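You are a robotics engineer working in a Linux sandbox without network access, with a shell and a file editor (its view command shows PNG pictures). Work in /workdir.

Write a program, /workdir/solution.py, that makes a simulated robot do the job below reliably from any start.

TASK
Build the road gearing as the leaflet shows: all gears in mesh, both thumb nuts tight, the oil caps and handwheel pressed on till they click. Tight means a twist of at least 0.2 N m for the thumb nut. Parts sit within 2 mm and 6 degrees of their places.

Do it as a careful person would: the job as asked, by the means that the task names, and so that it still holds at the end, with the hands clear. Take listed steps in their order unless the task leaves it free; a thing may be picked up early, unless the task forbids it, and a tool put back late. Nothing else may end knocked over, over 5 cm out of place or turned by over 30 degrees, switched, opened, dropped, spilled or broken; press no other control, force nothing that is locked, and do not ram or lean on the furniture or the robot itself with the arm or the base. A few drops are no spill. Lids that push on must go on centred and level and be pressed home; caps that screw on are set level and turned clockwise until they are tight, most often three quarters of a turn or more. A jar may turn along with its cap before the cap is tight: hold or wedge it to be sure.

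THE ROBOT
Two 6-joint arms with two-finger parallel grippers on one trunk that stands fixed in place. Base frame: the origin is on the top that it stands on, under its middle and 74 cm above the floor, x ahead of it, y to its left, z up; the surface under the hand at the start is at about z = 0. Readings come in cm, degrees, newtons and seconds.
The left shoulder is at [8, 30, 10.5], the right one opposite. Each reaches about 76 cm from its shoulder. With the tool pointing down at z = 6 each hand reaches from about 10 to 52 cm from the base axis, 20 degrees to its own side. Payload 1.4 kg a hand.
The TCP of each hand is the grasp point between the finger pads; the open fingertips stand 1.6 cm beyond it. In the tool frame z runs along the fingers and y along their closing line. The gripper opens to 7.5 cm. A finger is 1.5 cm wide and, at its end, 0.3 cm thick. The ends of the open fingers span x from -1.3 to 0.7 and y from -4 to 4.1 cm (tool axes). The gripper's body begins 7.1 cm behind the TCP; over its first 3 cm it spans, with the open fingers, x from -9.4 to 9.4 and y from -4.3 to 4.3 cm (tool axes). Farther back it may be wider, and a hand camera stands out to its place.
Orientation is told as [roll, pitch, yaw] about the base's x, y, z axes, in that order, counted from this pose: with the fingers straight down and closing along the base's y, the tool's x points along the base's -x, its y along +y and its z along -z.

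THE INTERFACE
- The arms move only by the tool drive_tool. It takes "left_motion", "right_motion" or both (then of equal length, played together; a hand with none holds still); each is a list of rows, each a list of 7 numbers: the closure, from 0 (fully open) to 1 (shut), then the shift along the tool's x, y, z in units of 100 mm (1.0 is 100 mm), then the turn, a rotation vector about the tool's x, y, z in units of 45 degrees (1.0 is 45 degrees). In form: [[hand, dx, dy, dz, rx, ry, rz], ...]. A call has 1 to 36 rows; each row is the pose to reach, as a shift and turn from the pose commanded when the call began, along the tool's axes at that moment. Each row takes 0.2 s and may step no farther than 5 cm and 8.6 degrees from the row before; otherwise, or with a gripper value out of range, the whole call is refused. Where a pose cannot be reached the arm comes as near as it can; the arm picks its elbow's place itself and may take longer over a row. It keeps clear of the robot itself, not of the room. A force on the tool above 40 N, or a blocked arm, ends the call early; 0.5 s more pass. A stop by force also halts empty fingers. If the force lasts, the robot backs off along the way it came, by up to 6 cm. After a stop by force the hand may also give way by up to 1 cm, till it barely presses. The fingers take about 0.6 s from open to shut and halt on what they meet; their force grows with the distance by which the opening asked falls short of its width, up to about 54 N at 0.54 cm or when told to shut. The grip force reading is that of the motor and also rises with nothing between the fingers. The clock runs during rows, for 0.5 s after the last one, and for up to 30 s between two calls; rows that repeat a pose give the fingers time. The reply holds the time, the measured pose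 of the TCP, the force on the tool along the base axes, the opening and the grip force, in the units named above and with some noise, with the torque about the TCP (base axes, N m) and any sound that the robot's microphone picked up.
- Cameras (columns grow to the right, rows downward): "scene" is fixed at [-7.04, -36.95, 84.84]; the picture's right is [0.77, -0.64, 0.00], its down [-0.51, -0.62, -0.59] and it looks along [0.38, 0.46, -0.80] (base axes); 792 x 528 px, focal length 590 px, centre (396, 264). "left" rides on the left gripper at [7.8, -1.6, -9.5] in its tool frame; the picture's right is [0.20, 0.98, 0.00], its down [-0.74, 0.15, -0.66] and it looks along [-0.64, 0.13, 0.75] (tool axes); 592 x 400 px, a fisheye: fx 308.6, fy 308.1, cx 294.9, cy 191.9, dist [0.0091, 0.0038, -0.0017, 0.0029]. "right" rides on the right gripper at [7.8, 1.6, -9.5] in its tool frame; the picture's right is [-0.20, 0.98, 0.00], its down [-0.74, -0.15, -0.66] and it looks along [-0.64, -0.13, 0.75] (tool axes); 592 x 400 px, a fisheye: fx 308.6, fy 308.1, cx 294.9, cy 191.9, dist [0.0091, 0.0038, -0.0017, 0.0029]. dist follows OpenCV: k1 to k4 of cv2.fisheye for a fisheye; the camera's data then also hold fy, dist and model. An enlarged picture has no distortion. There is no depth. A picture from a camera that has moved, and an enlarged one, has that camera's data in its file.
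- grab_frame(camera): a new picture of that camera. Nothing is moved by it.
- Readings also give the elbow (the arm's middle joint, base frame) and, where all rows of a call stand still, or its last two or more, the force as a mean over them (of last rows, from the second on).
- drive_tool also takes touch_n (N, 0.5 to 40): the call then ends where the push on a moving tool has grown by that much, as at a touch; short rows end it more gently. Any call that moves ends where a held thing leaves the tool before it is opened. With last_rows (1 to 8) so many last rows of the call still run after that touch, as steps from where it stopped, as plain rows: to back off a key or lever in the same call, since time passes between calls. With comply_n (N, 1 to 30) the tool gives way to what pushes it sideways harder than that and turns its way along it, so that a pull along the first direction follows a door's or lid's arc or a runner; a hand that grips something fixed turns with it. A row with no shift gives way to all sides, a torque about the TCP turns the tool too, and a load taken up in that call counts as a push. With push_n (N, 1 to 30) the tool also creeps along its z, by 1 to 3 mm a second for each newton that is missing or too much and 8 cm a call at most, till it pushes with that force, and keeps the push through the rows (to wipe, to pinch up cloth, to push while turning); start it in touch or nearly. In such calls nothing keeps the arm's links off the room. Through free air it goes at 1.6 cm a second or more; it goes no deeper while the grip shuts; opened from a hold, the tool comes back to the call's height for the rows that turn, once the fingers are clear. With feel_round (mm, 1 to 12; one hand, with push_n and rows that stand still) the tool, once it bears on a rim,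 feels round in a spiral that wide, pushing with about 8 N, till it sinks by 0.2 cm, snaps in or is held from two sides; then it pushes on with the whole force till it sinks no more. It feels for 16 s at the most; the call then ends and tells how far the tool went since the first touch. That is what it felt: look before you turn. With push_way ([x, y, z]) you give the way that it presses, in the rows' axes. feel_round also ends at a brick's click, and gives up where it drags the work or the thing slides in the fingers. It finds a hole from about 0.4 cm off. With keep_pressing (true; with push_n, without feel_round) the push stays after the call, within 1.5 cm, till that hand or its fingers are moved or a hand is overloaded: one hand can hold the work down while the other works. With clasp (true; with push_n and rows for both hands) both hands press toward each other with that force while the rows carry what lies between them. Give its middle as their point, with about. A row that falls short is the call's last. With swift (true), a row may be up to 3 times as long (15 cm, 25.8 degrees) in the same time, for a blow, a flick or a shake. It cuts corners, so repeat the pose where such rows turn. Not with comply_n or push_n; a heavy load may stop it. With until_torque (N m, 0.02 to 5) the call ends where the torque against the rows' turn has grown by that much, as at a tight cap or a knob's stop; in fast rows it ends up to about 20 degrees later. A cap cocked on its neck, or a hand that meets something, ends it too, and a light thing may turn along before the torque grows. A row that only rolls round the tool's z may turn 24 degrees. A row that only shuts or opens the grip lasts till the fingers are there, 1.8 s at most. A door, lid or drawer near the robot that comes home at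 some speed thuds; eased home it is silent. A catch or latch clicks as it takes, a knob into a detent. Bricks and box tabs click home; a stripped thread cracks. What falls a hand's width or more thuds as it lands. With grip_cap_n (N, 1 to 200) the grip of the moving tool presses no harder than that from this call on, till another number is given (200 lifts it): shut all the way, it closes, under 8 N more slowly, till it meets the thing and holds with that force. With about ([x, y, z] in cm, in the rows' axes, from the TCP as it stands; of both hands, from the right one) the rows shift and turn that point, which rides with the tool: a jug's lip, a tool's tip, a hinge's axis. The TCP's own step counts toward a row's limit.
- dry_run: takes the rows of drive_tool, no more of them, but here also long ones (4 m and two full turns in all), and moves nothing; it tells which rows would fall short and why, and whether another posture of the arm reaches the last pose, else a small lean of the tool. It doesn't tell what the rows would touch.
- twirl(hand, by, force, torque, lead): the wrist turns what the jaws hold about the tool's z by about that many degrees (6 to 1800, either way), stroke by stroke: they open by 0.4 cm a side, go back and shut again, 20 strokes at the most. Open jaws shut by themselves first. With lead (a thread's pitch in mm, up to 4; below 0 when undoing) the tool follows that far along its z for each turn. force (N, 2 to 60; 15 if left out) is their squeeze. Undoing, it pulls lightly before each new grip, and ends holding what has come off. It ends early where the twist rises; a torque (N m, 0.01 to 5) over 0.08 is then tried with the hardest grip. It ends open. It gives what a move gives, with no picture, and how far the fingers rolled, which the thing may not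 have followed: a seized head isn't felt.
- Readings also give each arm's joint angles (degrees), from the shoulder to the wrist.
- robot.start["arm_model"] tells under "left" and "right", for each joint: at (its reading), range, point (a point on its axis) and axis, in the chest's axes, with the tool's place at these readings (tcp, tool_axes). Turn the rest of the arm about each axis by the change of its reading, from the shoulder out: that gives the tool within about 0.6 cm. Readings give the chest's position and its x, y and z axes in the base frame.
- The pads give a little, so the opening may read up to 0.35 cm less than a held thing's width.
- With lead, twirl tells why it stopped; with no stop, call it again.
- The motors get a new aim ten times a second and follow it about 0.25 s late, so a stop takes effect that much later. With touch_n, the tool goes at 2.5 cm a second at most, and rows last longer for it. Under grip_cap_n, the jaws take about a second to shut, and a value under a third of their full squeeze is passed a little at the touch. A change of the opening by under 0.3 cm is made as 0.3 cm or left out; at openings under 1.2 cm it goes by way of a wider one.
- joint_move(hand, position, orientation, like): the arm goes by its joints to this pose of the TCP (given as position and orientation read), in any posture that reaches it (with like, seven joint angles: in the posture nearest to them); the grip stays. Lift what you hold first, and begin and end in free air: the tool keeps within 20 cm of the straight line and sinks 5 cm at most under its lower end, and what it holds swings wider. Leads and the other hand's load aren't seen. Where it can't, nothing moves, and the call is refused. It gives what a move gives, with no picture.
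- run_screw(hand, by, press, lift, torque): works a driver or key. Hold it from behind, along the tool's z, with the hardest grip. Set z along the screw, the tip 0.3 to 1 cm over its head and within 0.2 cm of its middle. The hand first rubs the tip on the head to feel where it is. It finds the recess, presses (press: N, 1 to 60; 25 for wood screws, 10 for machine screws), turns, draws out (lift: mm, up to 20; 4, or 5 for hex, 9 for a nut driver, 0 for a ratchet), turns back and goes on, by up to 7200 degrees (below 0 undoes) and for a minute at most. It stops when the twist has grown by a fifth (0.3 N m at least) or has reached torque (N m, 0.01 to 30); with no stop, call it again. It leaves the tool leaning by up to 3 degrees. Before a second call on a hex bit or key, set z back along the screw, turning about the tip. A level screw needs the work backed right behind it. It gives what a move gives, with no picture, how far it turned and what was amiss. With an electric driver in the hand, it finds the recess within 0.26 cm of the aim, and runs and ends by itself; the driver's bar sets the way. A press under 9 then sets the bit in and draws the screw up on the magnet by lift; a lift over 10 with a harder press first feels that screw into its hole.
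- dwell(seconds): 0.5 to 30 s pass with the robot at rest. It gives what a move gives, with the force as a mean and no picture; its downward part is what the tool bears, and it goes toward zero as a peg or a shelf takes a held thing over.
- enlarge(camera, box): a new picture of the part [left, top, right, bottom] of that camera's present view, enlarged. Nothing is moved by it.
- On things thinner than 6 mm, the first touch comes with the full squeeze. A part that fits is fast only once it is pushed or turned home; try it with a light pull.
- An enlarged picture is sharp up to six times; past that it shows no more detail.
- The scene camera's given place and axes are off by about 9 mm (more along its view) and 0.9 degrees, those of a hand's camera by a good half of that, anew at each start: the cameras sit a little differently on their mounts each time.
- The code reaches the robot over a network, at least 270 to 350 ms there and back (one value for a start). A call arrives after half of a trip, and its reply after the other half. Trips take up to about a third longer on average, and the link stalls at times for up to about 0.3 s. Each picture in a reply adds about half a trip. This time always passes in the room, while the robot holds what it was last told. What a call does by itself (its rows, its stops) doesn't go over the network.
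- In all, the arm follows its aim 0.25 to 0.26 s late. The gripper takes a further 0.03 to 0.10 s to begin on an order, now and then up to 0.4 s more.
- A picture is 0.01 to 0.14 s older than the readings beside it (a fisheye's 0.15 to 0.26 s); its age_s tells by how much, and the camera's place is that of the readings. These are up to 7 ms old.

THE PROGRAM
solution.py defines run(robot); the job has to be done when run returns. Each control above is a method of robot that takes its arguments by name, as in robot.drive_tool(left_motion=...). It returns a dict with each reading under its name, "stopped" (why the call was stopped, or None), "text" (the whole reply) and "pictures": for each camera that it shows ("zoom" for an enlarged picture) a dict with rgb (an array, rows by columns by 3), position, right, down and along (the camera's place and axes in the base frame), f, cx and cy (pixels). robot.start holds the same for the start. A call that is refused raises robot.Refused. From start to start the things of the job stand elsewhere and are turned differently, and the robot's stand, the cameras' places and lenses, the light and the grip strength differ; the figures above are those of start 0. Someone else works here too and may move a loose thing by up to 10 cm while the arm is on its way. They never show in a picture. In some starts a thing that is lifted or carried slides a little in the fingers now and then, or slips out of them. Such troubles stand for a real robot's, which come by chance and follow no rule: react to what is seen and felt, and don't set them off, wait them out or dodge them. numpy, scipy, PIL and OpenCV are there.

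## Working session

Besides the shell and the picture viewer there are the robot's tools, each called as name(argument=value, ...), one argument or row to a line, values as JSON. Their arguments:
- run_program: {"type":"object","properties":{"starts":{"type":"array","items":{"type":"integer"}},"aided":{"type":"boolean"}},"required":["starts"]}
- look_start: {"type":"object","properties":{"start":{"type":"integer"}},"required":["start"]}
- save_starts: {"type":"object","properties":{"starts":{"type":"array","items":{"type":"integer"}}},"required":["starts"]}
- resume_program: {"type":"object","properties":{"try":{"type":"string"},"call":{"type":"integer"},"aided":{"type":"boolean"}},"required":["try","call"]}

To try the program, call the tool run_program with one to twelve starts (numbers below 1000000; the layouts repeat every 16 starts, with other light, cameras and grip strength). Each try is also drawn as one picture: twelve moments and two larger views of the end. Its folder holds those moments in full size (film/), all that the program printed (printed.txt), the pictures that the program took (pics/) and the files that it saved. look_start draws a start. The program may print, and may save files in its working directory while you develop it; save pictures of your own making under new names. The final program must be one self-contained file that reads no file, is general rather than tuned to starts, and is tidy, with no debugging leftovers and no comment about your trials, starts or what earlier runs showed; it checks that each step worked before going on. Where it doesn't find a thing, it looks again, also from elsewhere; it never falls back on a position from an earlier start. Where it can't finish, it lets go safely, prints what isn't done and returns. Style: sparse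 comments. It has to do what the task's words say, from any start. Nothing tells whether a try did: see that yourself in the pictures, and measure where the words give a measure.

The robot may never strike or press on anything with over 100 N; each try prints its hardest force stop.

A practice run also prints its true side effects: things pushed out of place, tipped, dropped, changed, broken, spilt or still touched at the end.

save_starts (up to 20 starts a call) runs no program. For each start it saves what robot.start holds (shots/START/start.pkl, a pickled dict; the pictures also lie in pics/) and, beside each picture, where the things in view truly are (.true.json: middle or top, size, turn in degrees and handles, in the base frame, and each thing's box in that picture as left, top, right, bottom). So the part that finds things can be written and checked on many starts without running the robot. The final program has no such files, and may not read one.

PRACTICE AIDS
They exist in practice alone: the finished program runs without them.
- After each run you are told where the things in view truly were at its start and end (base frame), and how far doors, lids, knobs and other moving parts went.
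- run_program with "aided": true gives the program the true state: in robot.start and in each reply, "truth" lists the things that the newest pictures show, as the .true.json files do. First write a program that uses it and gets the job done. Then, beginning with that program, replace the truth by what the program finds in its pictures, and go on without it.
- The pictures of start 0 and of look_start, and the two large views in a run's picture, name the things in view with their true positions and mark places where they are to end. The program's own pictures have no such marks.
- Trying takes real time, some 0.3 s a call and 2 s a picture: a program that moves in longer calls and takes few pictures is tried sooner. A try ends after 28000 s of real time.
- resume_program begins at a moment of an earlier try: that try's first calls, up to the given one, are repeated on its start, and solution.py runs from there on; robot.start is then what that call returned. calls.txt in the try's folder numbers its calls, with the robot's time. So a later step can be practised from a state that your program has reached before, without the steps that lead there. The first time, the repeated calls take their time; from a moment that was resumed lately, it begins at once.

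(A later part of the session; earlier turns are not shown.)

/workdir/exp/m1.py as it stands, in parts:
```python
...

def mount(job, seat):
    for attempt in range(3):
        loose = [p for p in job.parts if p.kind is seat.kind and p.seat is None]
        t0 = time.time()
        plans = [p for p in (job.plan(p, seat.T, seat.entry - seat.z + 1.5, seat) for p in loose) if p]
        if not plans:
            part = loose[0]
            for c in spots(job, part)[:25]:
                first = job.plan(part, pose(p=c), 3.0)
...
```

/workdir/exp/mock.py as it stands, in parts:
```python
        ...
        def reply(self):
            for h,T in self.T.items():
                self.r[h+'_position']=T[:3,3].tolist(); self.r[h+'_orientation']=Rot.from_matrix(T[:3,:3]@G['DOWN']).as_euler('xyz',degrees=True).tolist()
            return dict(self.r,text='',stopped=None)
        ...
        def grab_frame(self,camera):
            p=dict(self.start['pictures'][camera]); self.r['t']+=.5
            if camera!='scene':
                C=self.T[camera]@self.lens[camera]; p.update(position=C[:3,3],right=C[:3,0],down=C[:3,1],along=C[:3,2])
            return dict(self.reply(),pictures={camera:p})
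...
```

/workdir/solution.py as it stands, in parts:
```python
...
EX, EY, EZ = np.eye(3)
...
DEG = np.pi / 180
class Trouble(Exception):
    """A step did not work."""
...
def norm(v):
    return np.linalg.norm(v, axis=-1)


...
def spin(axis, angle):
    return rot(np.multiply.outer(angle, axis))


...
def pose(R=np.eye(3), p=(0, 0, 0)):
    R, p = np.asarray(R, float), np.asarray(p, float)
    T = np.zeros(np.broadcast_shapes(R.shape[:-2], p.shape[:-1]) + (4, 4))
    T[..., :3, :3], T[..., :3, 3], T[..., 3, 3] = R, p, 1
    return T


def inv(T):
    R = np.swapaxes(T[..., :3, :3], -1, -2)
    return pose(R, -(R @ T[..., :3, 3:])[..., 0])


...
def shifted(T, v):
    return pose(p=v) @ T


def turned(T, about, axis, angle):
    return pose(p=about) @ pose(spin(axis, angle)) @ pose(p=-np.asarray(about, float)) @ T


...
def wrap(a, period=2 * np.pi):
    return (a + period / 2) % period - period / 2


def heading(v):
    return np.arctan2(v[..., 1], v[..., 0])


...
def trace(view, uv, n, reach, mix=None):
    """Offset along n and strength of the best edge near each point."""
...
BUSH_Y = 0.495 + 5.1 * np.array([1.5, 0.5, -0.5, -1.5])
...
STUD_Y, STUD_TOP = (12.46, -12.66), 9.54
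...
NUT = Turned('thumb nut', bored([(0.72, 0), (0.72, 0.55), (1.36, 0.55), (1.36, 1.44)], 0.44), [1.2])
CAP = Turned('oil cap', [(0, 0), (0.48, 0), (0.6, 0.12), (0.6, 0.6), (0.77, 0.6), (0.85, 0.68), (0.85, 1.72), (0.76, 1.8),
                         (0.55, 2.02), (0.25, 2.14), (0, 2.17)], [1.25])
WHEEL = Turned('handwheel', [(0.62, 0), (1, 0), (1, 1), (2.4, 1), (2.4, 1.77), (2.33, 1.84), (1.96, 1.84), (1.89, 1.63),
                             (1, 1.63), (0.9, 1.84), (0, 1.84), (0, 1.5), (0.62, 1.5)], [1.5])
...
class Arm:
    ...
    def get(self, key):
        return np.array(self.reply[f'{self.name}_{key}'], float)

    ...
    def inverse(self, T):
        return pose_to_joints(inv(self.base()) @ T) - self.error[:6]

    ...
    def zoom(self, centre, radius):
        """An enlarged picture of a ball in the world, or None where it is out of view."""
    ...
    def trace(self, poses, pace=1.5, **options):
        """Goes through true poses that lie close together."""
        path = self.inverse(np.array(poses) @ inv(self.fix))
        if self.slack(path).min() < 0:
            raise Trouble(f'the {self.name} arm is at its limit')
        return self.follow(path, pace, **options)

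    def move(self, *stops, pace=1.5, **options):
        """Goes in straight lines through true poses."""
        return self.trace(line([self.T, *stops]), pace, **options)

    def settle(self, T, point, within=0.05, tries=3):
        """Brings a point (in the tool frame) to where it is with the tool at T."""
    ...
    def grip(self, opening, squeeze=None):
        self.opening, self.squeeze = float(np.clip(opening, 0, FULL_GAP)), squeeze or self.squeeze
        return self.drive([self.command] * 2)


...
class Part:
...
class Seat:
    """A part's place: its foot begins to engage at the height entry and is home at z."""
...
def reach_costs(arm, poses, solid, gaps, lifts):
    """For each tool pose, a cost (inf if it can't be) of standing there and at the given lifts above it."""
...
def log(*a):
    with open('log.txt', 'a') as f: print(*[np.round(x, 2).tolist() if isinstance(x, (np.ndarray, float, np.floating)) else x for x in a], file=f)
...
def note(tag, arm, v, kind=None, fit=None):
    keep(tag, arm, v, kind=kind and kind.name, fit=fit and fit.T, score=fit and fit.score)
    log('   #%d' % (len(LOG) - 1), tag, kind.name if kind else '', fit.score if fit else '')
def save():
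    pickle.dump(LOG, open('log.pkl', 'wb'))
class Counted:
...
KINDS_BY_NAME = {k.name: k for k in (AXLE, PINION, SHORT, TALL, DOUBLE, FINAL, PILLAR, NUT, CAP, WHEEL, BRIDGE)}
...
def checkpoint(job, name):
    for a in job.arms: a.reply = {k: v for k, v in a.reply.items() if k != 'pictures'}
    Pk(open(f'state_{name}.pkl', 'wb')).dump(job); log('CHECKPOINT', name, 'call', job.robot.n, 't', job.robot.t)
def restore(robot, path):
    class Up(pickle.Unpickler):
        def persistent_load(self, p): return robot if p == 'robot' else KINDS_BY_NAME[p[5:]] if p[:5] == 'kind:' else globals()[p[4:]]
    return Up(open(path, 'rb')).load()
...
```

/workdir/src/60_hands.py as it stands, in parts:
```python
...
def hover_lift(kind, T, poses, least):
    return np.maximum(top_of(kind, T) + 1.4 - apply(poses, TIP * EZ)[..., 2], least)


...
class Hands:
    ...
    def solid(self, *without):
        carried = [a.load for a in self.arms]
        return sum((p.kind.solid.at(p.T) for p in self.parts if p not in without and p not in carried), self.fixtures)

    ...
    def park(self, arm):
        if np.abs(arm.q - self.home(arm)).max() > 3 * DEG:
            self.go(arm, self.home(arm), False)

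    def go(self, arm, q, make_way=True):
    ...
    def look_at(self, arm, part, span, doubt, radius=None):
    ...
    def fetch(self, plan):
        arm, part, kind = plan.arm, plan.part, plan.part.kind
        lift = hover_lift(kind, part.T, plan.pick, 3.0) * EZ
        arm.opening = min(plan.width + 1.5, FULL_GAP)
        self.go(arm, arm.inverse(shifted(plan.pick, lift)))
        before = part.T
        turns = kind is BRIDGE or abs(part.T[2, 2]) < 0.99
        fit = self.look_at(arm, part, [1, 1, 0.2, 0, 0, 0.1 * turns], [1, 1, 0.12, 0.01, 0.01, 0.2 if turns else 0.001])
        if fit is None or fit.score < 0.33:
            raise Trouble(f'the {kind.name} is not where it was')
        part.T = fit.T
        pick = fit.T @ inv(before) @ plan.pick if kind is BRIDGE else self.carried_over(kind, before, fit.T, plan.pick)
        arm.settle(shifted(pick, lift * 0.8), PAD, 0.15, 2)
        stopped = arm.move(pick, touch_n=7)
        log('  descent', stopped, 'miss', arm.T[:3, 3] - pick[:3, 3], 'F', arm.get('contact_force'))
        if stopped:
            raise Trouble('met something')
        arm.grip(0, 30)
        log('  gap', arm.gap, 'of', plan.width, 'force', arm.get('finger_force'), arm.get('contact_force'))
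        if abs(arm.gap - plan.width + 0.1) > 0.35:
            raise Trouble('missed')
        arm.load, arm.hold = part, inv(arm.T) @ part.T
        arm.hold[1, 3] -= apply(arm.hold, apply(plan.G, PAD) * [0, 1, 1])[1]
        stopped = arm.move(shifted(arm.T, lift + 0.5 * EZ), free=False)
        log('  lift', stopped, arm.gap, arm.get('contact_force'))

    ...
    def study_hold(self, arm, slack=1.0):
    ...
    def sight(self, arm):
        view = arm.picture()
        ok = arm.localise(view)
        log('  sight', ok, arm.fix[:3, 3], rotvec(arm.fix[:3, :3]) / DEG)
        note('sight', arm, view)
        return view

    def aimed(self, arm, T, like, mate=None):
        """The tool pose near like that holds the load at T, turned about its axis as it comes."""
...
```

View /workdir/runs/012_start3/film.png

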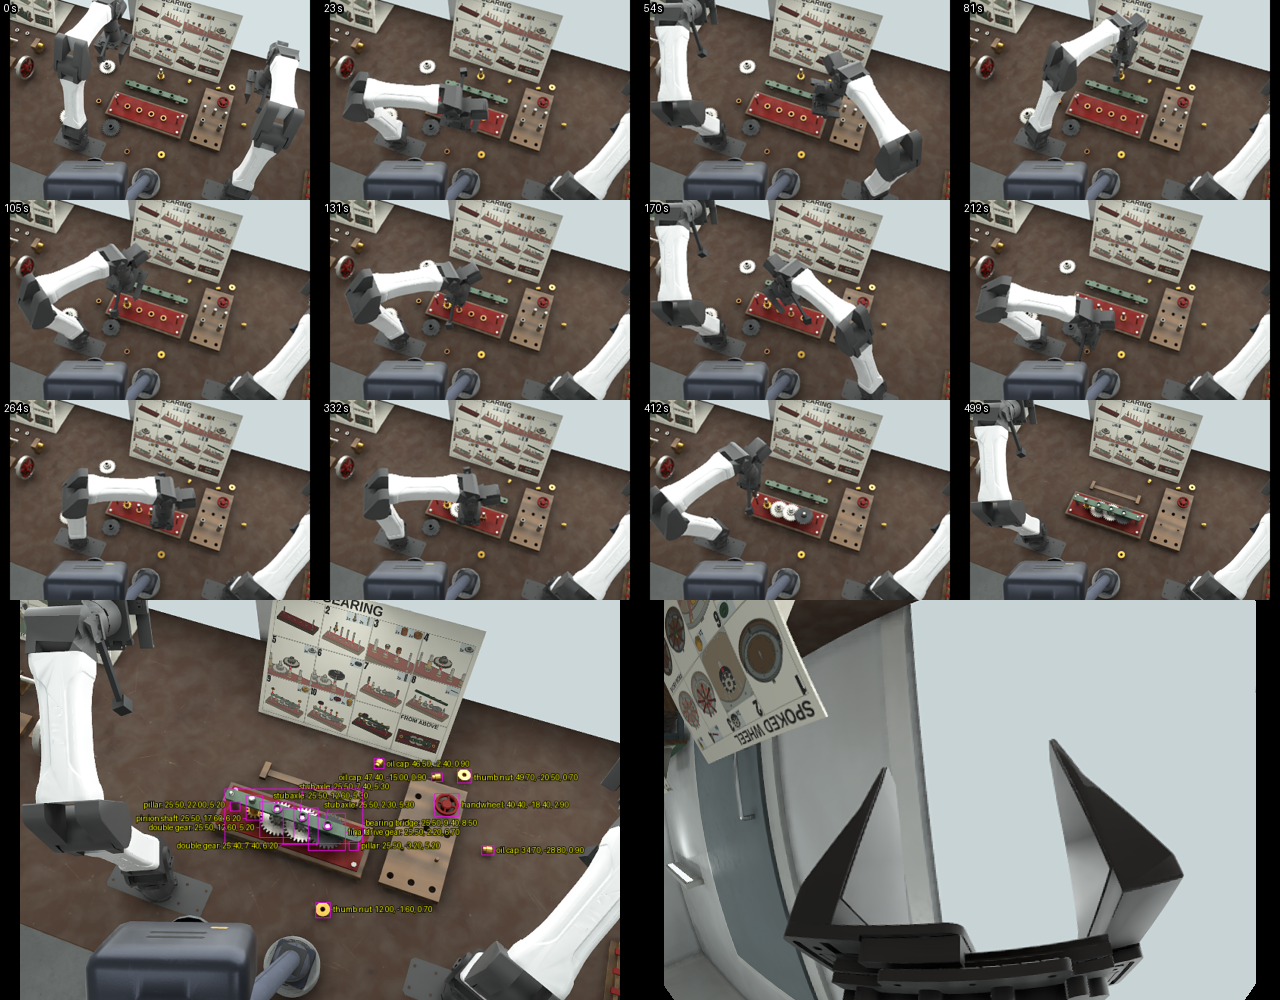

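```bash
cd /workdir; for s in 7 2 13; do echo == $s; grep -A1 -E 'insert stopped' runs/012_start$s/log.txt | grep -E 'foot' | sed 's/.*foot/foot/' ; done;  grep -B3 -A3 'insert stopped' runs/012_start7/log.txt | head -24 | cut -c1-220; grep -E '#|  at' runs/012_start2/log.txt | tail -32 | tr '\n' ';'; ./show 012_start7 "14 15 16 17 18 21"  3 560
```

```text
== 7
foot [-0.17, -0.02, 1.28] up 1.55 F [2.0, 4.9, -0.3] M [-0.02, -0.02, 0.02] gap 1.16
foot [-0.25, -0.2, 1.37] up 1.55 F [-0.1, -0.8, -1.7] M [0.02, 0.01, -0.01] gap 1.16
foot [-0.06, -0.16, 1.44] up 1.55 F [0.7, 0.8, -0.4] M [0.01, 0.01, 0.0] gap 1.16
foot [-0.25, -0.08, 1.4] up 1.55 F [1.3, 2.1, -0.6] M [-0.02, 0.0, 0.0] gap 1.16
foot [0.1, 0.13, 1.48] up 1.55 F [-3.3, -5.6, -4.6] M [0.04, -0.02, -0.01] gap 1.16
foot [-0.08, -0.08, 1.13] up 1.55 F [-0.2, -0.7, -1.5] M [0.0, -0.01, -0.03] gap 1.16
== 2
foot [0.02, -0.06, -0.17] up 4.9 F [-0.7, -0.9, -0.8] M [0.05, -0.01, -0.01] gap 1.94
foot [-0.02, -0.13, 1.01] up 2.35 F [0.0, -0.5, -0.3] M [-0.05, 0.01, -0.01] gap 2.38
foot [0.08, -0.13, 0.99] up 2.35 F [-1.9, 1.3, -1.5] M [0.01, -0.02, 0.02] gap 2.38
foot [0.13, -0.15, 0.98] up 2.35 F [1.4, -0.8, 2.2] M [-0.2, 0.04, -0.07] gap 2.38
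foot [-0.12, -0.08, 1.55] up 2.35 F [0.0, 0.1, -3.8] M [0.06, 0.03, 0.0] gap 2.38
foot [-0.07, 0.34, 1.87] up 2.35 F [-0.5, -0.2, 1.0] M [-0.02, 0.01, 0.0] gap 2.38
== 13
foot [-0.01, -0.02, 1.62] up 1.6 F [0.1, -0.5, 0.1] M [0.0, -0.01, 0.02] gap 1.1
foot [-0.08, -0.16, 0.42] up 2.9 F [0.1, 0.0, -1.7] M [-0.03, -0.02, 0.0] gap 2.12
   #16 hold pinion shaft 0.62
  hold change [0.07, -0.0, 0.0] foot [0.06, -0.01, 0.01] tilt [0.08, -0.13, -0.04] score 0.62
  at [-0.07, -0.18, 1.7]
  insert stopped in row 4 (right hand): the force on the tool changed by as much as was asked; the commanded pose now lies on the row's line, as far along as the tool got foot [-0.17, -0.02, 1.28] up 1.55 F [2.0, 4.9, -0
  sight True [0.31, -0.07, 0.3] [0.05, 0.56, -0.33]
   #17 sight  
   #18 stuck  
--
   #20 hold pinion shaft 0.63
  hold change [-0.0, -0.0, -0.0] foot [-0.0, -0.01, -0.0] tilt [0.03, -0.0, -0.01] score 0.63
  at [-0.06, -0.12, 1.97]
  insert stopped in row 3 (right hand): the force on the tool changed by as much as was asked; the commanded pose now lies on the row's line, as far along as the tool got foot [-0.25, -0.2, 1.37] up 1.55 F [-0.1, -0.8, -
  sight True [0.31, -0.01, 0.3] [0.09, 0.6, -0.34]
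   #21 sight  
   #22 stuck  
--
   #24 hold pinion shaft 0.61
  hold change [0.0, 0.0, -0.01] foot [-0.0, -0.0, -0.01] tilt [0.06, -0.09, -0.03] score 0.61
  at [0.12, -0.11, 2.01]
  insert stopped in row 2 (right hand): the force on the tool changed by as much as was asked; the commanded pose now lies on the row's line, as far along as the tool got foot [-0.06, -0.16, 1.44] up 1.55 F [0.7, 0.8, -0
  sight True [0.33, -0.02, 0.3] [0.06, 0.63, -0.25]
   #25 sight  
   #26 stuck  
--
   #68 look pillar 0.64;   #69 look bearing bridge 0.56;   #70 sight  ;   #71 hold bearing bridge 0.45;  at [0.02, 0.08, 2.75];   #72 sight  ;   #73 stuck  ;   #74 sight  ;   #75 hold bearing bridge 0.49;  at [-0.03, 0.06, 2.62];   #76 sight  ;   #77 stuck  ;   #78 sight  ;   #79 hold bearing bridge 0.49;  at [0.17, -0.08, 2.79];   #80 sight  ;   #81 stuck  ;   #82 sight  ;   #83 hold bearing bridge 0.5;  at [-0.07, -0.02, 2.73];   #84 sight  ;   #85 stuck  ;   #86 sight  ;   #87 hold bearing bridge 0.49;  at [-0.05, 0.27, 2.8];   #88 sight  ;   #89 stuck  ;   #90 sight  ;   #91 hold bearing bridge 0.49;  at [-0.05, -0.15, 2.62];   #92 sight  ;   #93 look bearing bridge 0.49;
```

View /workdir/v/a.png

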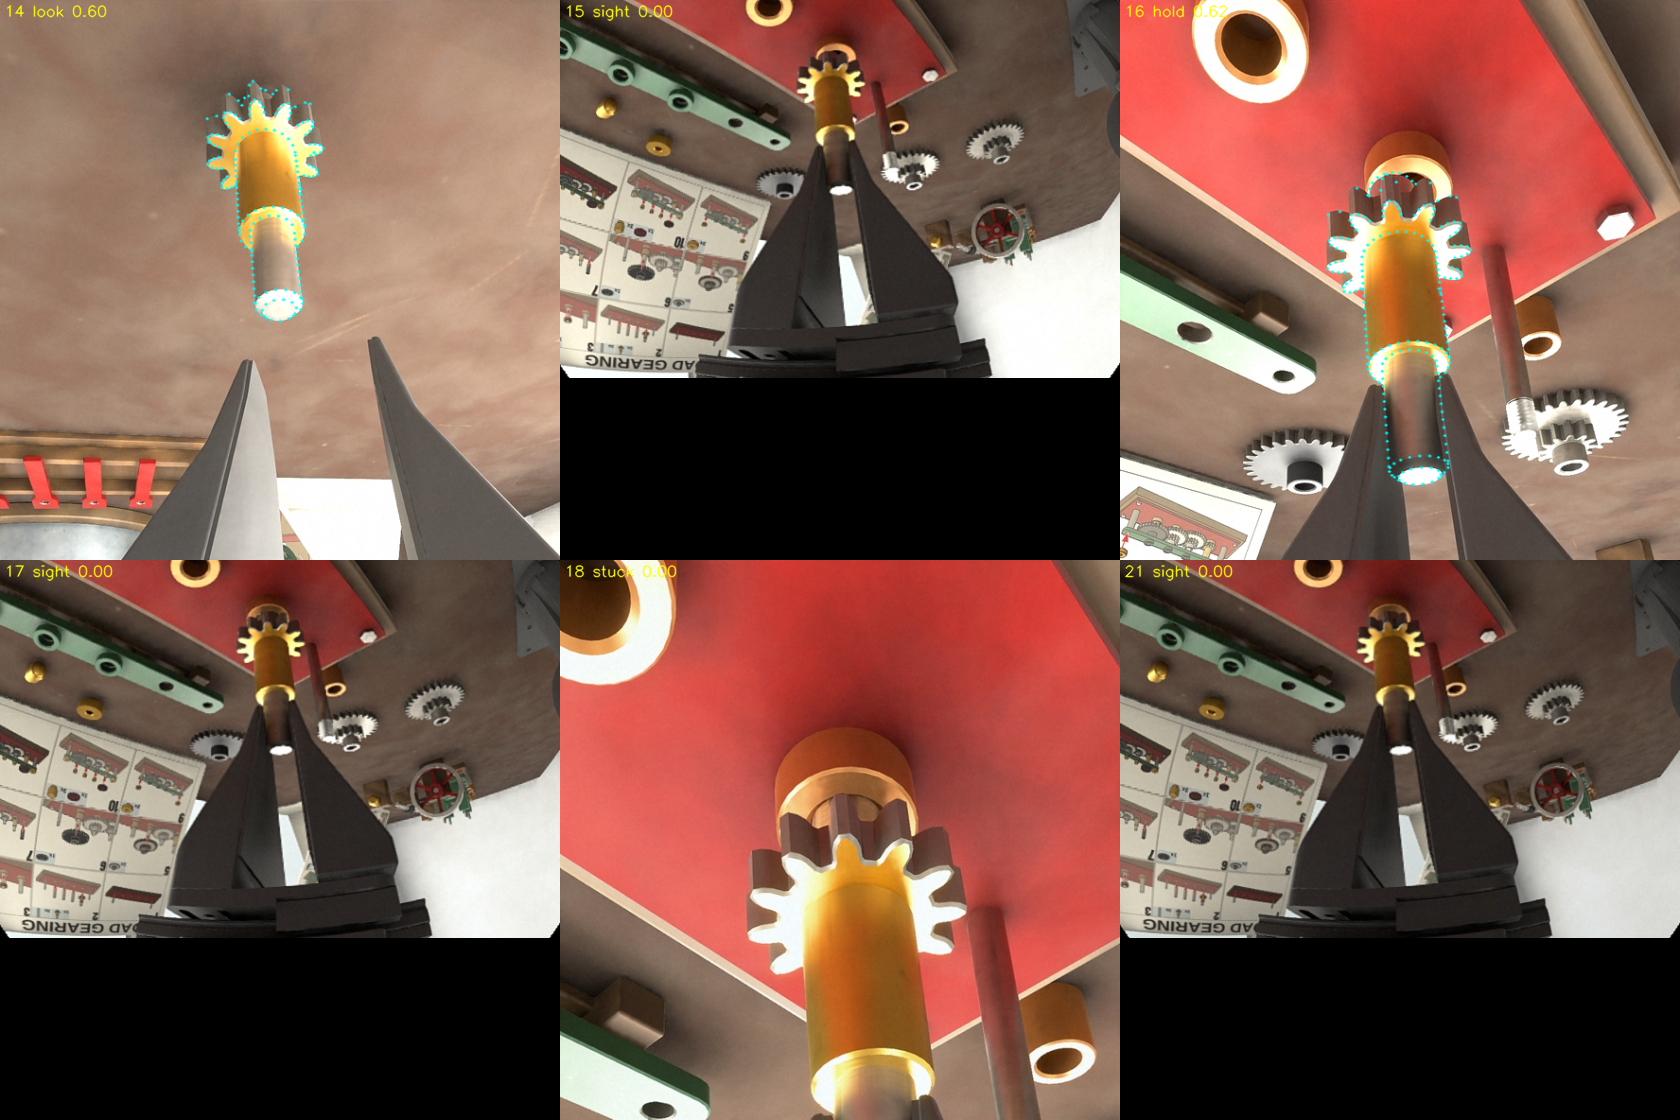

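```bash
cd /workdir; python3 - <<'E'
s=open('/workdir/exp/m1.py').read()
s=s[:s.index('def mount(')]
s+='''
def state(arm, tag, seat):
    log('  ', tag, 'foot', (arm.T @ arm.hold)[:3, 3] - [0, seat.y, 0], 'F', arm.get('contact_force'), 'M', arm.get('moment'), 'gap', arm.gap, (arm.reply['stopped'] or '')[:90], 't', arm.reply['t'])

def bring(job, seat):
    loose = [p for p in job.parts if p.kind is seat.kind and p.seat is None]
    plans = [p for p in (job.plan(p, seat.T, seat.entry - seat.z + 1.5, seat) for p in loose) if p]
    if not plans: log('no plan', seat.kind.name, [p.centre for p in loose]); return None, None
    plan = min(plans, key=lambda p: p.cost); arm, part, kind = plan.arm, plan.part, seat.kind
    log('MOUNT', kind.name, seat.y, arm.name, 'cost', plan.cost, 'G', plan.G[:3, 3], 'pitch', np.arctan2(-plan.G[0, 2], -plan.G[2, 2]) / DEG, 't', job.robot.t)
    job.fetch(plan)
    up = seat.entry - seat.z
    job.go(arm, arm.inverse(shifted(plan.place, (up + 1.5) * EZ)))
    job.sight(arm); job.study_hold(arm)
    T = job.aimed(arm, seat.T, plan.place)
    arm.settle(shifted(T, (up + 0.5) * EZ), arm.hold[:3, 3]); state(arm, 'hover', seat)
    return plan, T

def leave(job, plan, seat):
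    arm, part = plan.arm, plan.part
    part.T = pose(p=[0, seat.y, (arm.T @ arm.hold)[2, 3]]); part.seat = seat
    arm.grip(plan.width + 0.9); arm.load = None
    arm.move(shifted(arm.T, hover_lift(part.kind, part.T, arm.T, 2.5) * EZ), free=False); job.sight(arm)
    fit = job.look_at(arm, part, [0.2, 0.2, 0.8, 0, 0, 0], [0.05, 0.05, 0.5, 0.05, 0.05, 0.001]); part.T = fit.T
    log('  placed', fit.T[:3, 3] - [0, seat.y, 0], 'axis', fit.T[:3, 2] / DEG, fit.score)

def nut(job, seat):
    plan, T = bring(job, seat); arm, part = plan.arm, plan.part
    for dz in (0, -0.3, -0.6, -0.9):
        arm.move(shifted(T, (seat.entry - seat.z + dz) * EZ), pace=0.4, free=False, rest=2); state(arm, f'down {dz}', seat)
    z = (arm.T @ arm.hold)[2, 3]; solid = job.solid(part)
    def at(a, z): return pose(spin(EZ, a), [0, seat.y, z]) @ inv(pose(p=seat.T[:3, 3])) @ T
    A = np.arange(-180, 181, 5) * DEG; P = np.array([at(a, z) for a in A])
    ok = reach_costs(arm, P, solid, np.full(len(P), 3.6), (0.0,)) < np.inf
    lo = hi = 36
    while lo > 0 and ok[lo - 1]: lo -= 1
    while hi < 72 and ok[hi + 1]: hi += 1
    log('  range', A[lo] / DEG, A[hi] / DEG); a = 0; total = 0; tight = 0
    for k in range(24):
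        S = np.linspace(a, A[lo], int((a - A[lo]) / (2 * DEG)) + 2)
        st = arm.trace([at(s, z - 0.3 + 0.125 * (s - a) / 2 / np.pi) for s in S], pace=2, free=False, until_torque=0.3, rest=2)
        b = wrap(heading((arm.T @ inv(at(a, z)))[:3, 0]) + 2) - 2; total += b; a += b
        z = (arm.T @ arm.hold)[2, 3]; state(arm, f'stroke {k} total {total / DEG:.0f}', seat)
        if st: tight += 1
        if tight == 2: break
        arm.grip(3.5); arm.load = None; part.T = pose(p=[0, seat.y, z])
        fit = job.look_at(arm, part, [0.1, 0.1, 0.4, 0, 0, 0], [0.1, 0.1, 0.5, 0.03, 0.03, 0.001], 3); log('     seen', fit.T[:3, 3] - [0, seat.y, 0], fit.T[:3, 2] / DEG)
        z = fit.T[2, 3]
        arm.trace([at(s, z) for s in np.linspace(a, A[hi], int((A[hi] - a) / (2 * DEG)) + 2)], pace=2); a = A[hi]
        arm.grip(0, 30); arm.load = part
    leave(job, plan, seat)

def press(job, seat):
    plan, T = bring(job, seat)
    if not plan: return
    arm = plan.arm; arm.grip(0, 200); up = seat.entry - seat.z
    for dz in np.arange(0, -4.6, -0.5):
        arm.move(shifted(T, (up + dz) * EZ), pace=0.4, free=False, rest=2); state(arm, f'down {dz}', seat)
        if 'click' in arm.reply['text'] or arm.reply['stopped'] or arm.get('contact_force')[2] > 30: break
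    log(arm.reply['text'][:400]); v = arm.zoom(seat.T[:3, 3], 4); note('pressed', arm, v)
    arm.move(arm.T, free=False); state(arm, 'eased', seat)
    leave(job, plan, seat)

def run(robot):
    robot = Counted(robot)
    try:
        s = {43.9: 3, 30.1: 13}
        job = restore(robot, '/workdir/runs/012_startSTART/state_11.pkl')
        for a in job.arms: a.reply = robot.start; job.park(a)
        y0 = -job.arms[0].station[1, 3]
        for t in robot.grab_frame(camera='scene')['truth']:
            k = KINDS_BY_NAME.get(t['name']); c = np.add(t['centre'], [-25.5, -y0, 0])
            if k in (WHEEL, CAP) and not any(p.kind is k and norm(p.centre - c) < 1 for p in job.parts):
                job.parts.append(Part(k, pose(spin(EZ, t['yaw'] * DEG) @ spin(EY, t['tilt'] * DEG), c) @ pose(p=-k.middle)))
        for y in STUD_Y: nut(job, Seat(NUT, y, 8.6, STUD_TOP))
        checkpoint(job, 'nuts')
        press(job, Seat(WHEEL, BUSH_Y[0], 8.7, 10.2))
        for y in BUSH_Y[1:]:
            try: press(job, Seat(CAP, y, 8.68, 9.28))
            except Trouble as e: log('trouble', e)
        job.park(job.arms[0]); job.park(job.arms[1])
    except Exception: log(traceback.format_exc())
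    save()
'''
s=s.replace("        s = {43.9: 3, 30.1: 13}\n","")
open('/workdir/exp/m2.py','w').write(s.replace('START','3'))
p='/workdir/src/60_hands.py'; s=open(p).read()
s=s.replace("""        fit = self.look_at(arm, part, [1, 1, 0.2, 0, 0, 0.1 * turns], [1, 1, 0.12, 0.01, 0.01, 0.2 if turns else 0.001])
""","""        fit = self.look_at(arm, part, [1, 1, 0.2, 0, 0, 0.1 * turns], [1, 1, 0.12, 0.01, 0.01, 0.2 if turns else 0.001])
        if kind is CAP:
            part.T = turned(part.T, part.centre, EZ, np.pi)
            flip = self.look_at(arm, part, [1, 1, 0.2, 0, 0, 0.1 * turns], [1, 1, 0.12, 0.01, 0.01, 0.2 if turns else 0.001])
            part.T = flip.T if flip.score > fit.score else fit.T
            if flip.score > fit.score:
                raise Trouble('other way round')
""")
open(p,'w').write(s)
E
./mk exp/m2.py; sed -n '265p' runs/012_start3/calls.txt; tail -2 runs/012_start3/calls.txt; python3 -m pyflakes solution.py 2>/dev/null | head
```

```text
265 493.5 s grab_frame
265 493.5 s grab_frame
266 498.4 s drive_tool
```

resume_program(
  try="012_start3",
  call=265,
  aided=true,
)

```text
start 3: the program ran to its end; ended at 1296 s after 307 calls; force stops 0; side effects: none; picture: runs/013_start3/film.png
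truly, at the start (base frame, cm): stub axle middle [34.5, -11.8, 3.7], turned -90.0 degrees; stub axle middle [34.5, -16.0, 3.7], turned -90.0 degrees; stub axle middle [34.5, -20.2, 3.7], turned -90.0 degrees; pinion shaft middle [43.9, 9.8, 4.1], turned 146.0 degrees; short spacer middle [8.8, 11.2, 0.5], turned 35.0 degrees; tall spacer middle [24.3, 30.1, 1.0], turned 127.0 degrees; double gear middle [14.5, 39.1, 1.6], turned 175.0 degrees; double gear middle [41.4, 34.1, 1.6], turned -156.0 degrees; final drive gear middle [15.8, 21.0, 1.1], turned -41.0 degrees; bearing bridge middle [36.5, 9.4, 1.9], turned -90.0 degrees; pillar middle [28.5, -12.5, 4.6], turned -90.0 degrees; pillar middle [28.5, -19.5, 4.6], turned -90.0 degrees; thumb nut middle [49.7, -20.5, 0.7], turned 109.0 degrees; thumb nut middle [12.0, -1.6, 0.7], turned 132.0 degrees; oil cap middle [46.5, -2.4, 0.9], turned 166.0 degrees; oil cap middle [34.7, -28.8, 0.9], turned 101.0 degrees
truly, at the end (base frame, cm): stub axle middle [25.5, 12.6, 5.3], turned -29.0 degrees; stub axle middle [25.5, 7.4, 5.3], turned -31.0 degrees; pinion shaft middle [25.5, 17.7, 6.2], turned 146.0 degrees; double gear middle [25.4, 7.4, 6.2], turned 26.0 degrees; double gear middle [25.5, 12.6, 5.2], turned -153.0 degrees; final drive gear middle [25.5, 2.2, 6.7], turned -100.0 degrees; bearing bridge middle [25.5, 9.4, 8.5], turned -90.0 degrees; pillar middle [25.5, 22.0, 5.2], turned 30.0 degrees; pillar middle [25.5, -3.2, 5.2], turned -25.0 degrees; thumb nut middle [25.5, -3.2, 9.3], turned 178.0 degrees; thumb nut middle [25.5, 22.0, 9.3], turned 88.0 degrees; oil cap middle [25.2, 2.3, 10.0], turned 161.0 degrees; oil cap middle [49.4, 15.4, 0.9], turned -179.0 degrees; oil cap middle [47.4, -15.0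, 0.9], turned 115.0 degrees; handwheel middle [25.5, 17.7, 10.2], turned 29.0 degrees; flywheel middle [26.5, 63.6, 6.1], turned 90.0 degrees
```

```bash
cd /workdir; cut -c1-220 runs/013*/log.txt | grep -v '#' | head -150
```

```text
MOUNT thumb nut 12.46 left cost 0.19 G [0.02, 0.0, 2.2] pitch -0.0 t 498.3
  descent None miss [-0.03, -0.04, 0.19] F [-0.2, 0.5, -0.2]
  gap 2.71 of 2.72 force 26.0 [0.1, -0.6, 0.4]
  lift None 2.71 [1.2, 0.7, -1.1]
  sight False [0.0, 0.0, 0.0] [0.0, 0.0, 0.0]
  hold change [0.12, 0.01, -0.04] foot [0.13, 0.01, -0.04] tilt [-0.09, 0.27, 0.0] score 0.59
   hover foot [0.01, -0.04, 10.05] F [0.1, -1.6, 0.8] M [0.02, 0.04, 0.0] gap 2.71  t 518.7
   down 0 foot [-0.01, 0.05, 9.57] F [0.7, -0.4, 0.2] M [-0.01, 0.04, 0.04] gap 2.71  t 520.3
   down -0.3 foot [0.01, 0.08, 9.26] F [-0.4, -0.7, 2.2] M [0.01, -0.01, 0.01] gap 2.67  t 522.0
   down -0.6 foot [0.01, 0.03, 9.26] F [0.7, -0.4, 4.2] M [0.03, 0.06, 0.02] gap 2.64  t 523.4
   down -0.9 foot [0.03, 0.05, 9.24] F [1.8, 0.4, 5.1] M [0.05, 0.1, -0.02] gap 2.64  t 525.0
  range -90.0 160.0
   stroke 0 total -90 foot [-0.13, 0.11, 9.2] F [0.0, -1.6, 0.8] M [0.11, 0.09, -0.02] gap 2.64  t 529.2
     seen [-0.08, 0.1, 9.2] [-0.68, -0.59, 57.29]
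   stroke 1 total -339 foot [0.1, 0.18, 9.23] F [-0.2, 1.2, 2.5] M [0.05, 0.05, 0.0] gap 2.67  t 551.0
     seen [-0.12, 0.09, 9.17] [-0.33, -1.01, 57.29]
   stroke 2 total -589 foot [0.13, 0.23, 9.16] F [-1.6, -0.6, 3.3] M [0.02, -0.06, 0.06] gap 2.67  t 572.9
     seen [-0.15, 0.06, 9.05] [-0.33, -0.99, 57.29]
   stroke 3 total -838 foot [0.1, 0.19, 8.98] F [0.8, 0.3, 1.9] M [0.02, 0.07, 0.02] gap 2.67  t 594.9
     seen [-0.13, 0.06, 8.95] [-0.25, -1.01, 57.29]
   stroke 4 total -1087 foot [0.11, 0.23, 8.91] F [0.0, 0.1, 2.9] M [-0.01, -0.04, 0.03] gap 2.67  t 616.6
     seen [-0.13, 0.09, 8.9] [-0.36, -0.94, 57.29]
   stroke 5 total -1337 foot [0.17, 0.26, 8.88] F [-0.8, -0.5, 2.8] M [0.14, 0.08, 0.02] gap 2.67  t 638.5
     seen [-0.12, 0.09, 8.78] [-0.22, -1.04, 57.29]
   stroke 6 total -1586 foot [0.09, 0.22, 8.76] F [-0.9, -0.6, 4.8] M [-0.07, -0.01, 0.05] gap 2.67  t 660.4
     seen [-0.1, 0.1, 8.73] [-0.27, -1.17, 57.28]
   stroke 7 total -1835 foot [0.14, 0.26, 8.62] F [-0.2, -0.7, 2.8] M [0.07, 0.05, -0.01] gap 2.67  t 682.6
     seen [-0.13, 0.07, 8.6] [-0.28, -0.84, 57.29]
   stroke 8 total -2085 foot [0.12, 0.24, 8.47] F [-0.7, -1.7, 2.9] M [0.1, 0.0, 0.03] gap 2.67  t 704.7
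     seen [-0.11, 0.13, 8.56] [-0.37, -1.17, 57.28]
   stroke 9 total -2333 foot [0.06, 0.21, 8.25] F [-0.4, -1.5, 0.8] M [0.06, 0.06, 0.17] gap 2.67  t 728.0
     seen [-0.11, 0.1, 8.49] [-0.68, -0.7, 57.29]
   stroke 10 total -2582 foot [-0.02, 0.14, 8.11] F [0.4, -0.6, 1.8] M [0.01, 0.02, 0.11] gap 2.67  t 755.6
     seen [-0.09, 0.1, 8.52] [-0.81, -0.75, 57.29]
   stroke 11 total -2831 foot [-0.02, 0.18, 8.17] F [0.3, -0.9, 1.1] M [0.07, 0.06, 0.11] gap 2.67  t 783.0
     seen [-0.09, 0.11, 8.53] [-0.77, -0.74, 57.29]
   stroke 12 total -3048 foot [-0.9, -1.78, 7.98] F [1.2, -0.1, 0.3] M [0.0, 0.06, -0.02] gap 0.0 stopped in row 8 (left hand): the held thing left the tool; the commanded pose is now the  t 808.4
     seen [-0.07, 0.07, 8.52] [0.16, -1.14, 57.28]
   stroke 13 total -3182 foot [1.85, -1.05, 8.26] F [0.5, -0.2, -0.6] M [0.01, -0.03, 0.0] gap 0.0 stopped in row 20 (left hand): the held thing left the tool; the commanded pose is now the t 828.9
  sight False [0.0, 0.0, 0.0] [0.0, 0.0, 0.0]
  placed [-0.02, 0.08, 8.36] axis [0.4, -0.4, 57.29] 0.65
MOUNT thumb nut -12.66 right cost 0.52 G [-0.19, 0.0, 2.18] pitch -12.0 t 832.2
  descent None miss [0.05, 0.05, -0.03] F [0.6, 1.2, -0.1]
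  gap 2.67 of 2.72 force 25.9 [-0.9, 0.0, 0.6]
  lift None 2.67 [-0.2, -0.1, -0.3]
  sight False [0.0, 0.0, 0.0] [0.0, 0.0, 0.0]
  hold change [-0.09, 0.01, 0.1] foot [-0.09, 0.0, 0.1] tilt [0.46, 0.2, -0.1] score 0.71
   hover foot [0.08, -0.01, 9.9] F [-0.4, 0.1, -0.5] M [-0.05, -0.01, -0.02] gap 2.67  t 858.3
   down 0 foot [0.01, 0.04, 9.6] F [1.3, -0.6, -0.4] M [0.0, 0.02, -0.03] gap 2.67  t 860.3
   down -0.3 foot [0.08, 0.01, 9.35] F [-0.4, 0.5, 0.6] M [-0.02, 0.03, 0.02] gap 2.67  t 861.7
   down -0.6 foot [-0.01, 0.07, 9.15] F [1.3, 0.6, 0.5] M [-0.06, 0.05, -0.01] gap 2.67  t 863.2
   down -0.9 foot [0.06, 0.05, 9.13] F [0.4, 0.2, 5.4] M [-0.04, 0.01, 0.0] gap 2.67  t 864.8
  range -115.0 110.0
   stroke 0 total -115 foot [-0.04, -0.03, 9.11] F [-0.8, -1.5, 0.2] M [0.0, -0.02, 0.04] gap 2.67  t 869.6
     seen [0.01, -0.11, 9.09] [0.74, 0.17, 57.29]
   stroke 1 total -339 foot [-0.06, 0.03, 9.16] F [-0.2, 0.1, 2.3] M [-0.04, 0.01, 0.05] gap 2.67  t 890.4
     seen [0.05, -0.16, 9.0] [0.47, 0.15, 57.29]
   stroke 2 total -564 foot [-0.06, 0.07, 8.88] F [-1.2, -0.8, 0.8] M [-0.01, -0.04, 0.06] gap 2.71  t 911.3
     seen [0.05, -0.15, 8.97] [0.53, -0.03, 57.29]
   stroke 3 total -788 foot [-0.09, 0.06, 8.78] F [-1.0, -0.6, 0.2] M [0.0, 0.09, 0.06] gap 2.67  t 932.1
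     seen [0.08, -0.15, 8.86] [0.53, 0.01, 57.29]
   stroke 4 total -1013 foot [-0.01, -0.02, 8.73] F [-0.4, -1.6, 1.3] M [-0.03, 0.06, 0.04] gap 2.67  t 952.8
     seen [0.06, -0.12, 8.78] [0.62, -0.07, 57.29]
   stroke 5 total -1237 foot [-0.06, 0.08, 8.65] F [1.8, 1.1, 1.8] M [-0.1, 0.15, 0.07] gap 2.71  t 973.5
     seen [0.04, -0.11, 8.74] [0.61, -0.25, 57.29]
   stroke 6 total -1462 foot [0.0, -0.08, 8.58] F [1.2, -0.3, 2.5] M [-0.13, 0.03, 0.06] gap 2.67  t 994.4
     seen [0.0, -0.12, 8.66] [0.55, 0.01, 57.29]
   stroke 7 total -1686 foot [-0.03, -0.01, 8.58] F [-0.7, -1.6, 0.3] M [0.02, 0.01, 0.03] gap 2.67  t 1015.1
     seen [0.02, -0.1, 8.58] [0.57, -0.02, 57.29]
   stroke 8 total -1910 foot [-0.05, 0.01, 8.36] F [-0.2, -0.3, 1.4] M [-0.05, 0.04, 0.01] gap 2.67  t 1035.8
     seen [0.0, -0.14, 8.49] [0.65, 0.0, 57.29]
   stroke 9 total -2134 foot [-0.04, 0.02, 8.32] F [1.1, 0.1, 5.8] M [0.0, 0.01, 0.11] gap 2.67  t 1056.7
     seen [0.01, -0.1, 8.39] [0.59, 0.04, 57.29]
   stroke 10 total -2163 foot [-0.1, 0.13, 8.29] F [-0.2, -0.9, -0.7] M [0.0, 0.01, -0.04] gap 2.67 stopped in row 6 (right hand): the torque grew by the amount asked; the commanded pose is  t 1072.3
     seen [-0.06, -0.12, 8.49] [-0.21, 0.42, 57.29]
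   stroke 11 total -2190 foot [-0.07, 0.11, 8.39] F [0.4, -0.1, -0.2] M [-0.01, 0.02, -0.03] gap 2.67 stopped in row 6 (right hand): the torque grew by the amount asked; the commanded pose is  t 1081.0
  sight False [0.0, 0.0, 0.0] [0.0, 0.0, 0.0]
  placed [-0.06, -0.14, 8.49] axis [0.02, 0.64, 57.29] 0.62
CHECKPOINT nuts call 208 t 1084.2
MOUNT handwheel 8.14 right cost 1.38 G [-0.39, 0.0, 2.42] pitch -24.0 t 1084.2
  descent None miss [-0.0, 0.1, 0.05] F [-0.6, 0.0, 0.6]
  gap 4.69 of 4.8 force 25.9 [-0.4, 0.0, 0.8]
  lift None 4.69 [-0.3, -0.4, -0.3]
  sight False [0.0, 0.0, 0.0] [0.0, 0.0, 0.0]
  hold change [0.21, 0.0, -0.06] foot [0.2, 0.0, -0.06] tilt [0.1, -0.02, -0.04] score 0.61
   hover foot [0.09, -0.01, 10.65] F [-1.5, -1.6, -0.3] M [0.0, -0.01, 0.02] gap 4.69  t 1111.2
   down 0.0 foot [0.05, 0.11, 10.09] F [1.2, 1.9, -0.3] M [-0.02, -0.01, 0.0] gap 4.65  t 1114.0
   down -0.5 foot [0.09, 0.1, 9.53] F [0.8, 1.6, 0.0] M [0.01, 0.02, 0.02] gap 4.65  t 1115.7
   down -1.0 foot [0.12, 0.13, 9.5] F [1.2, 3.4, 2.8] M [-0.08, 0.05, 0.05] gap 4.65  t 1117.3
   down -1.5 foot [0.1, 0.15, 9.43] F [0.9, 0.6, 2.2] M [-0.06, 0.04, 0.0] gap 4.65  t 1119.3
   down -2.0 foot [0.07, 0.19, 9.4] F [0.5, 0.5, 4.1] M [-0.05, 0.04, 0.0] gap 4.65  t 1121.7
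   down -2.5 foot [0.19, 0.19, 9.36] F [-0.5, -0.8, 4.7] M [-0.11, -0.02, -0.01] gap 4.65  t 1124.6
   down -3.0 foot [0.09, 0.26, 9.33] F [-0.9, -2.2, 5.4] M [-0.1, 0.01, 0.01] gap 4.65  t 1127.8
   down -3.5 foot [0.15, 0.26, 9.29] F [-2.1, -2.0, 6.4] M [-0.05, -0.01, -0.02] gap 4.65  t 1131.4
   down -4.0 foot [0.2, 0.27, 9.27] F [-0.6, -2.0, 8.5] M [-0.1, -0.05, 0.01] gap 4.65  t 1135.7
   down -4.5 foot [0.16, 0.31, 9.25] F [-1.4, -4.0, 8.6] M [-0.09, -0.08, -0.03] gap 4.65  t 1140.3
t: 1140.3
left_position: [36.38, 42.4, 33.85]
left_orientation: [1.4, -51.8, 20.9]
left_contact_force: [-0.1, 0.4, 0.0]
left_mean force: [0.26, 0.09, 0.2]
left_moment: [-0.04, -0.01, -0.01]
left_finger_gap: 3.6
left_finger_force: 0.0
left_joint angles: [-21.7, -11.1, 0.0, 76.3, 63.0, 90.8, -0.5]
left_elbow: [3.1, 28.91, 36.41]
right_position: [25.74, 16.71, 11.8]
right_orientation: [4.6, -25.6, 54
   eased foot [0.21, 0.29, 9.45] F [-0.5, -1.3, -0.7] M [-0.02, 0.03, -0.01] gap 4.65  t 1142.8
  sight False [0.0, 0.0, 0.0] [0.0, 0.0, 0.0]
  placed [0.09, 0.16, 9.5] axis [0.15, -0.28, 57.29] 0.61
MOUNT oil cap 3.04 right cost 4.68 G [-1.38, 0.0, 1.56] pitch -78.0 t 1146.2
trouble other way round
MOUNT oil cap -2.05 right cost 5.2 G [-1.38, 0.0, 1.56] pitch -78.0 t 1152.1
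  descent None miss [-0.05, 0.11, 0.04] F [0.0, 0.7, 0.1]
  gap 1.58 of 1.7 force 26.7 [0.6, 0.2, 0.7]
  lift None 1.58 [0.1, -0.2, -1.3]
  sight False [0.0, 0.0, 0.0] [0.0, 0.0, 0.0]
  hold change [0.11, 0.01, 0.13] foot [0.1, 0.02, 0.17] tilt [-0.04, -2.07, 0.2] score 0.52
   hover foot [-0.05, -0.06, 9.62] F [0.4, 0.7, -0.4] M [-0.01, 0.0, -0.03] gap 1.55  t 1182.4
   down 0.0 foot [-0.02, -0.01, 9.36] F [-0.5, -0.3, -0.7] M [-0.02, 0.01, -0.01] gap 1.55  t 1185.3
   down -0.5 foot [0.09, 0.16, 9.17] F [-1.2, -0.8, 1.4] M [-0.02, 0.0, 0.02] gap 1.55  t 1186.9
   down -1.0 foot [0.12, 0.18, 9.15] F [-1.0, -1.9, 2.0] M [-0.02, -0.01, -0.04] gap 1.55  t 1189.1
   down -1.5 foot [0.11, 0.19, 9.12] F [-4.6, -3.2, 4.4] M [-0.05, 0.0, -0.06] gap 1.55  t 1191.6
   down -2.0 foot [0.13, 0.22, 9.11] F [-5.6, -3.5, 5.3] M [-0.1, 0.0, -0.07] gap 1.55  t 1194.6
   down -2.5 foot [0.16, 0.24, 9.07] F [-6.6, -6.3, 5.9] M [-0.04, 0.03, 0.03] gap 1.55  t 1197.8
   down -3.0 foot [0.25, 0.34, 9.08] F [-7.7, -6.8, 7.8] M [-0.08, -0.02, -0.03] gap 1.55  t 1201.6
   down -3.5 foot [0.28, 0.39, 9.09] F [-8.4, -8.3, 9.1] M [-0.05, -0.03, -0.1] gap 1.55  t 1205.9
   down -4.0 foot [0.47, 0.52, 9.14] F [-8.1, -8.6, 8.3] M [-0.07, -0.06, -0.05] gap 1.55  t 1210.7
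   down -4.5 foot [1.01, 1.42, 9.16] F [0.4, -0.2, 5.5] M [0.03, -0.08, -0.03] gap 1.55  t 1216.1
t: 1216.1
left_position: [36.37, 42.39, 33.84]
left_orientation: [1.4, -51.8, 21.0]
left_contact_force: [0.0, -0.7, 0.6]
left_mean force: [-0.28, 0.04, -0.01]
left_moment: [-0.01, -0.03, -0.01]
left_finger_gap: 3.6
left_finger_force: 0.1
left_joint angles: [-21.7, -11.1, 0.0, 76.3, 63.0, 90.8, -0.5]
left_elbow: [3.1, 28.91, 36.41]
right_position: [26.05, 7.82, 10.34]
right_orientation: [50.1, -76.
   eased foot [1.12, 1.42, 9.31] F [0.1, 0.7, -0.8] M [0.03, -0.01, -0.01] gap 1.55  t 1218.9
  sight False [0.0, 0.0, 0.0] [0.0, 0.0, 0.0]
  placed [-0.02, 0.25, 8.8] axis [-1.34, -0.06, 57.28] 0.12
MOUNT oil cap -7.15 right cost 5.33 G [1.16, 0.0, 2.07] pitch 54.0 t 1222.1
  descent None miss [0.06, 0.14, 0.13] F [-1.2, -0.6, 0.1]
  gap 1.58 of 1.7 force 27.3 [0.8, 0.6, 0.5]
  lift None 1.58 [-0.6, -0.3, -1.0]
  sight True [-0.11, -0.0, 0.14] [0.11, 0.11, 0.25]
```

```bash
cd /workdir; grep -v '#' runs/013*/log.txt | cut -c1-150 | tail -n +151 | grep -vE '^(left|right|t:)'; grep -E '#' runs/013*/log.txt | tail -22 | tr '\n' ';'; ls -l --time-style=full-iso runs/013_start3/ | cut -c30-; n=$(grep -c '#' runs/013*/log.txt); ./show 013_start3 "2 $((n-21)) $((n-17)) $((n-16)) $((n-14)) $((n-12)) $((n-9)) $((n-8)) $((n-4)) $((n-3)) $((n-2)) $((n-1))"
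```

```text
  hold change [-0.04, -0.02, 0.2] foot [-0.1, -0.01, 0.1] tilt [-0.25, -5.95, -0.34] score 0.63
   hover foot [-0.07, 0.0, 9.77] F [-0.4, 2.0, 0.1] M [-0.02, -0.01, -0.07] gap 1.58  t 1250.5
   down 0.0 foot [0.1, -0.14, 9.14] F [-0.2, 0.0, -0.4] M [-0.01, 0.0, 0.02] gap 1.55  t 1253.9
   down -0.5 foot [-0.01, 0.03, 8.76] F [-0.6, 0.2, -0.6] M [0.0, 0.03, -0.01] gap 1.55  t 1255.6
   down -1.0 foot [0.17, 0.09, 8.51] F [-0.9, 0.6, 0.2] M [0.01, -0.03, -0.02] gap 1.55  t 1257.2
   down -1.5 foot [0.13, 0.16, 8.49] F [0.4, 0.7, 2.4] M [0.02, 0.01, 0.01] gap 1.55  t 1259.2
   down -2.0 foot [0.26, 0.13, 8.46] F [-0.3, 1.2, 2.6] M [-0.06, 0.01, 0.0] gap 1.55  t 1261.5
   down -2.5 foot [0.31, 0.15, 8.44] F [-0.5, -0.1, 4.1] M [-0.06, 0.0, 0.0] gap 1.55  t 1264.3
   down -3.0 foot [0.38, 0.17, 8.38] F [-2.2, -0.4, 5.4] M [-0.06, -0.04, -0.01] gap 1.55  t 1267.5
   down -3.5 foot [0.39, 0.13, 8.33] F [-2.1, -1.3, 6.9] M [-0.03, 0.05, -0.05] gap 1.55  t 1271.1
   down -4.0 foot [0.4, 0.12, 8.29] F [-4.1, -2.0, 7.3] M [-0.04, 0.08, -0.06] gap 1.55  t 1275.2
   down -4.5 foot [0.47, 0.13, 8.28] F [-4.4, -0.8, 8.6] M [-0.04, 0.05, -0.04] gap 1.55  t 1279.6
   eased foot [0.54, 0.18, 8.64] F [0.4, -1.7, -0.7] M [0.0, -0.04, 0.06] gap 1.55  t 1282.1
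  sight False [-0.11, -0.0, 0.14] [0.11, 0.11, 0.25]
  placed [-0.03, 0.19, 7.9] axis [-3.85, -1.55, 57.15] 0.51
   #34 look handwheel 0.63;   #35 sight  ;   #36 hold handwheel 0.61;   #37 pressed  ;   #38 sight  ;   #39 look handwheel 0.61;   #40 look oil cap 0.27;   #41 look oil cap 0.56;   #42 look oil cap 0.48;   #43 look oil cap 0.37;   #44 sight  ;   #45 hold oil cap 0.52;   #46 pressed  ;   #47 sight  ;   #48 look oil cap 0.12;   #49 look oil cap 0.64;   #50 look oil cap 0.62;   #51 sight  ;   #52 hold oil cap 0.63;   #53 pressed  ;   #54 sight  ;   #55 look oil cap 0.51;
887 1970-01-01 00:00:00.000000000 +0000 calls.txt
096 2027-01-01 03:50:00.856526356 +0000 film
717 1970-01-01 00:00:00.000000000 +0000 film.png
977 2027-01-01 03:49:40.377910312 +0000 log.pkl
844 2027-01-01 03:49:35.292599625 +0000 log.txt
096 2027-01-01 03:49:35.194319031 +0000 pics
  0 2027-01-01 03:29:12.975899971 +0000 printed.txt
816 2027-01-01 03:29:12.709041557 +0000 solution.py
924 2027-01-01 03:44:36.080514485 +0000 state_nuts.pkl
```

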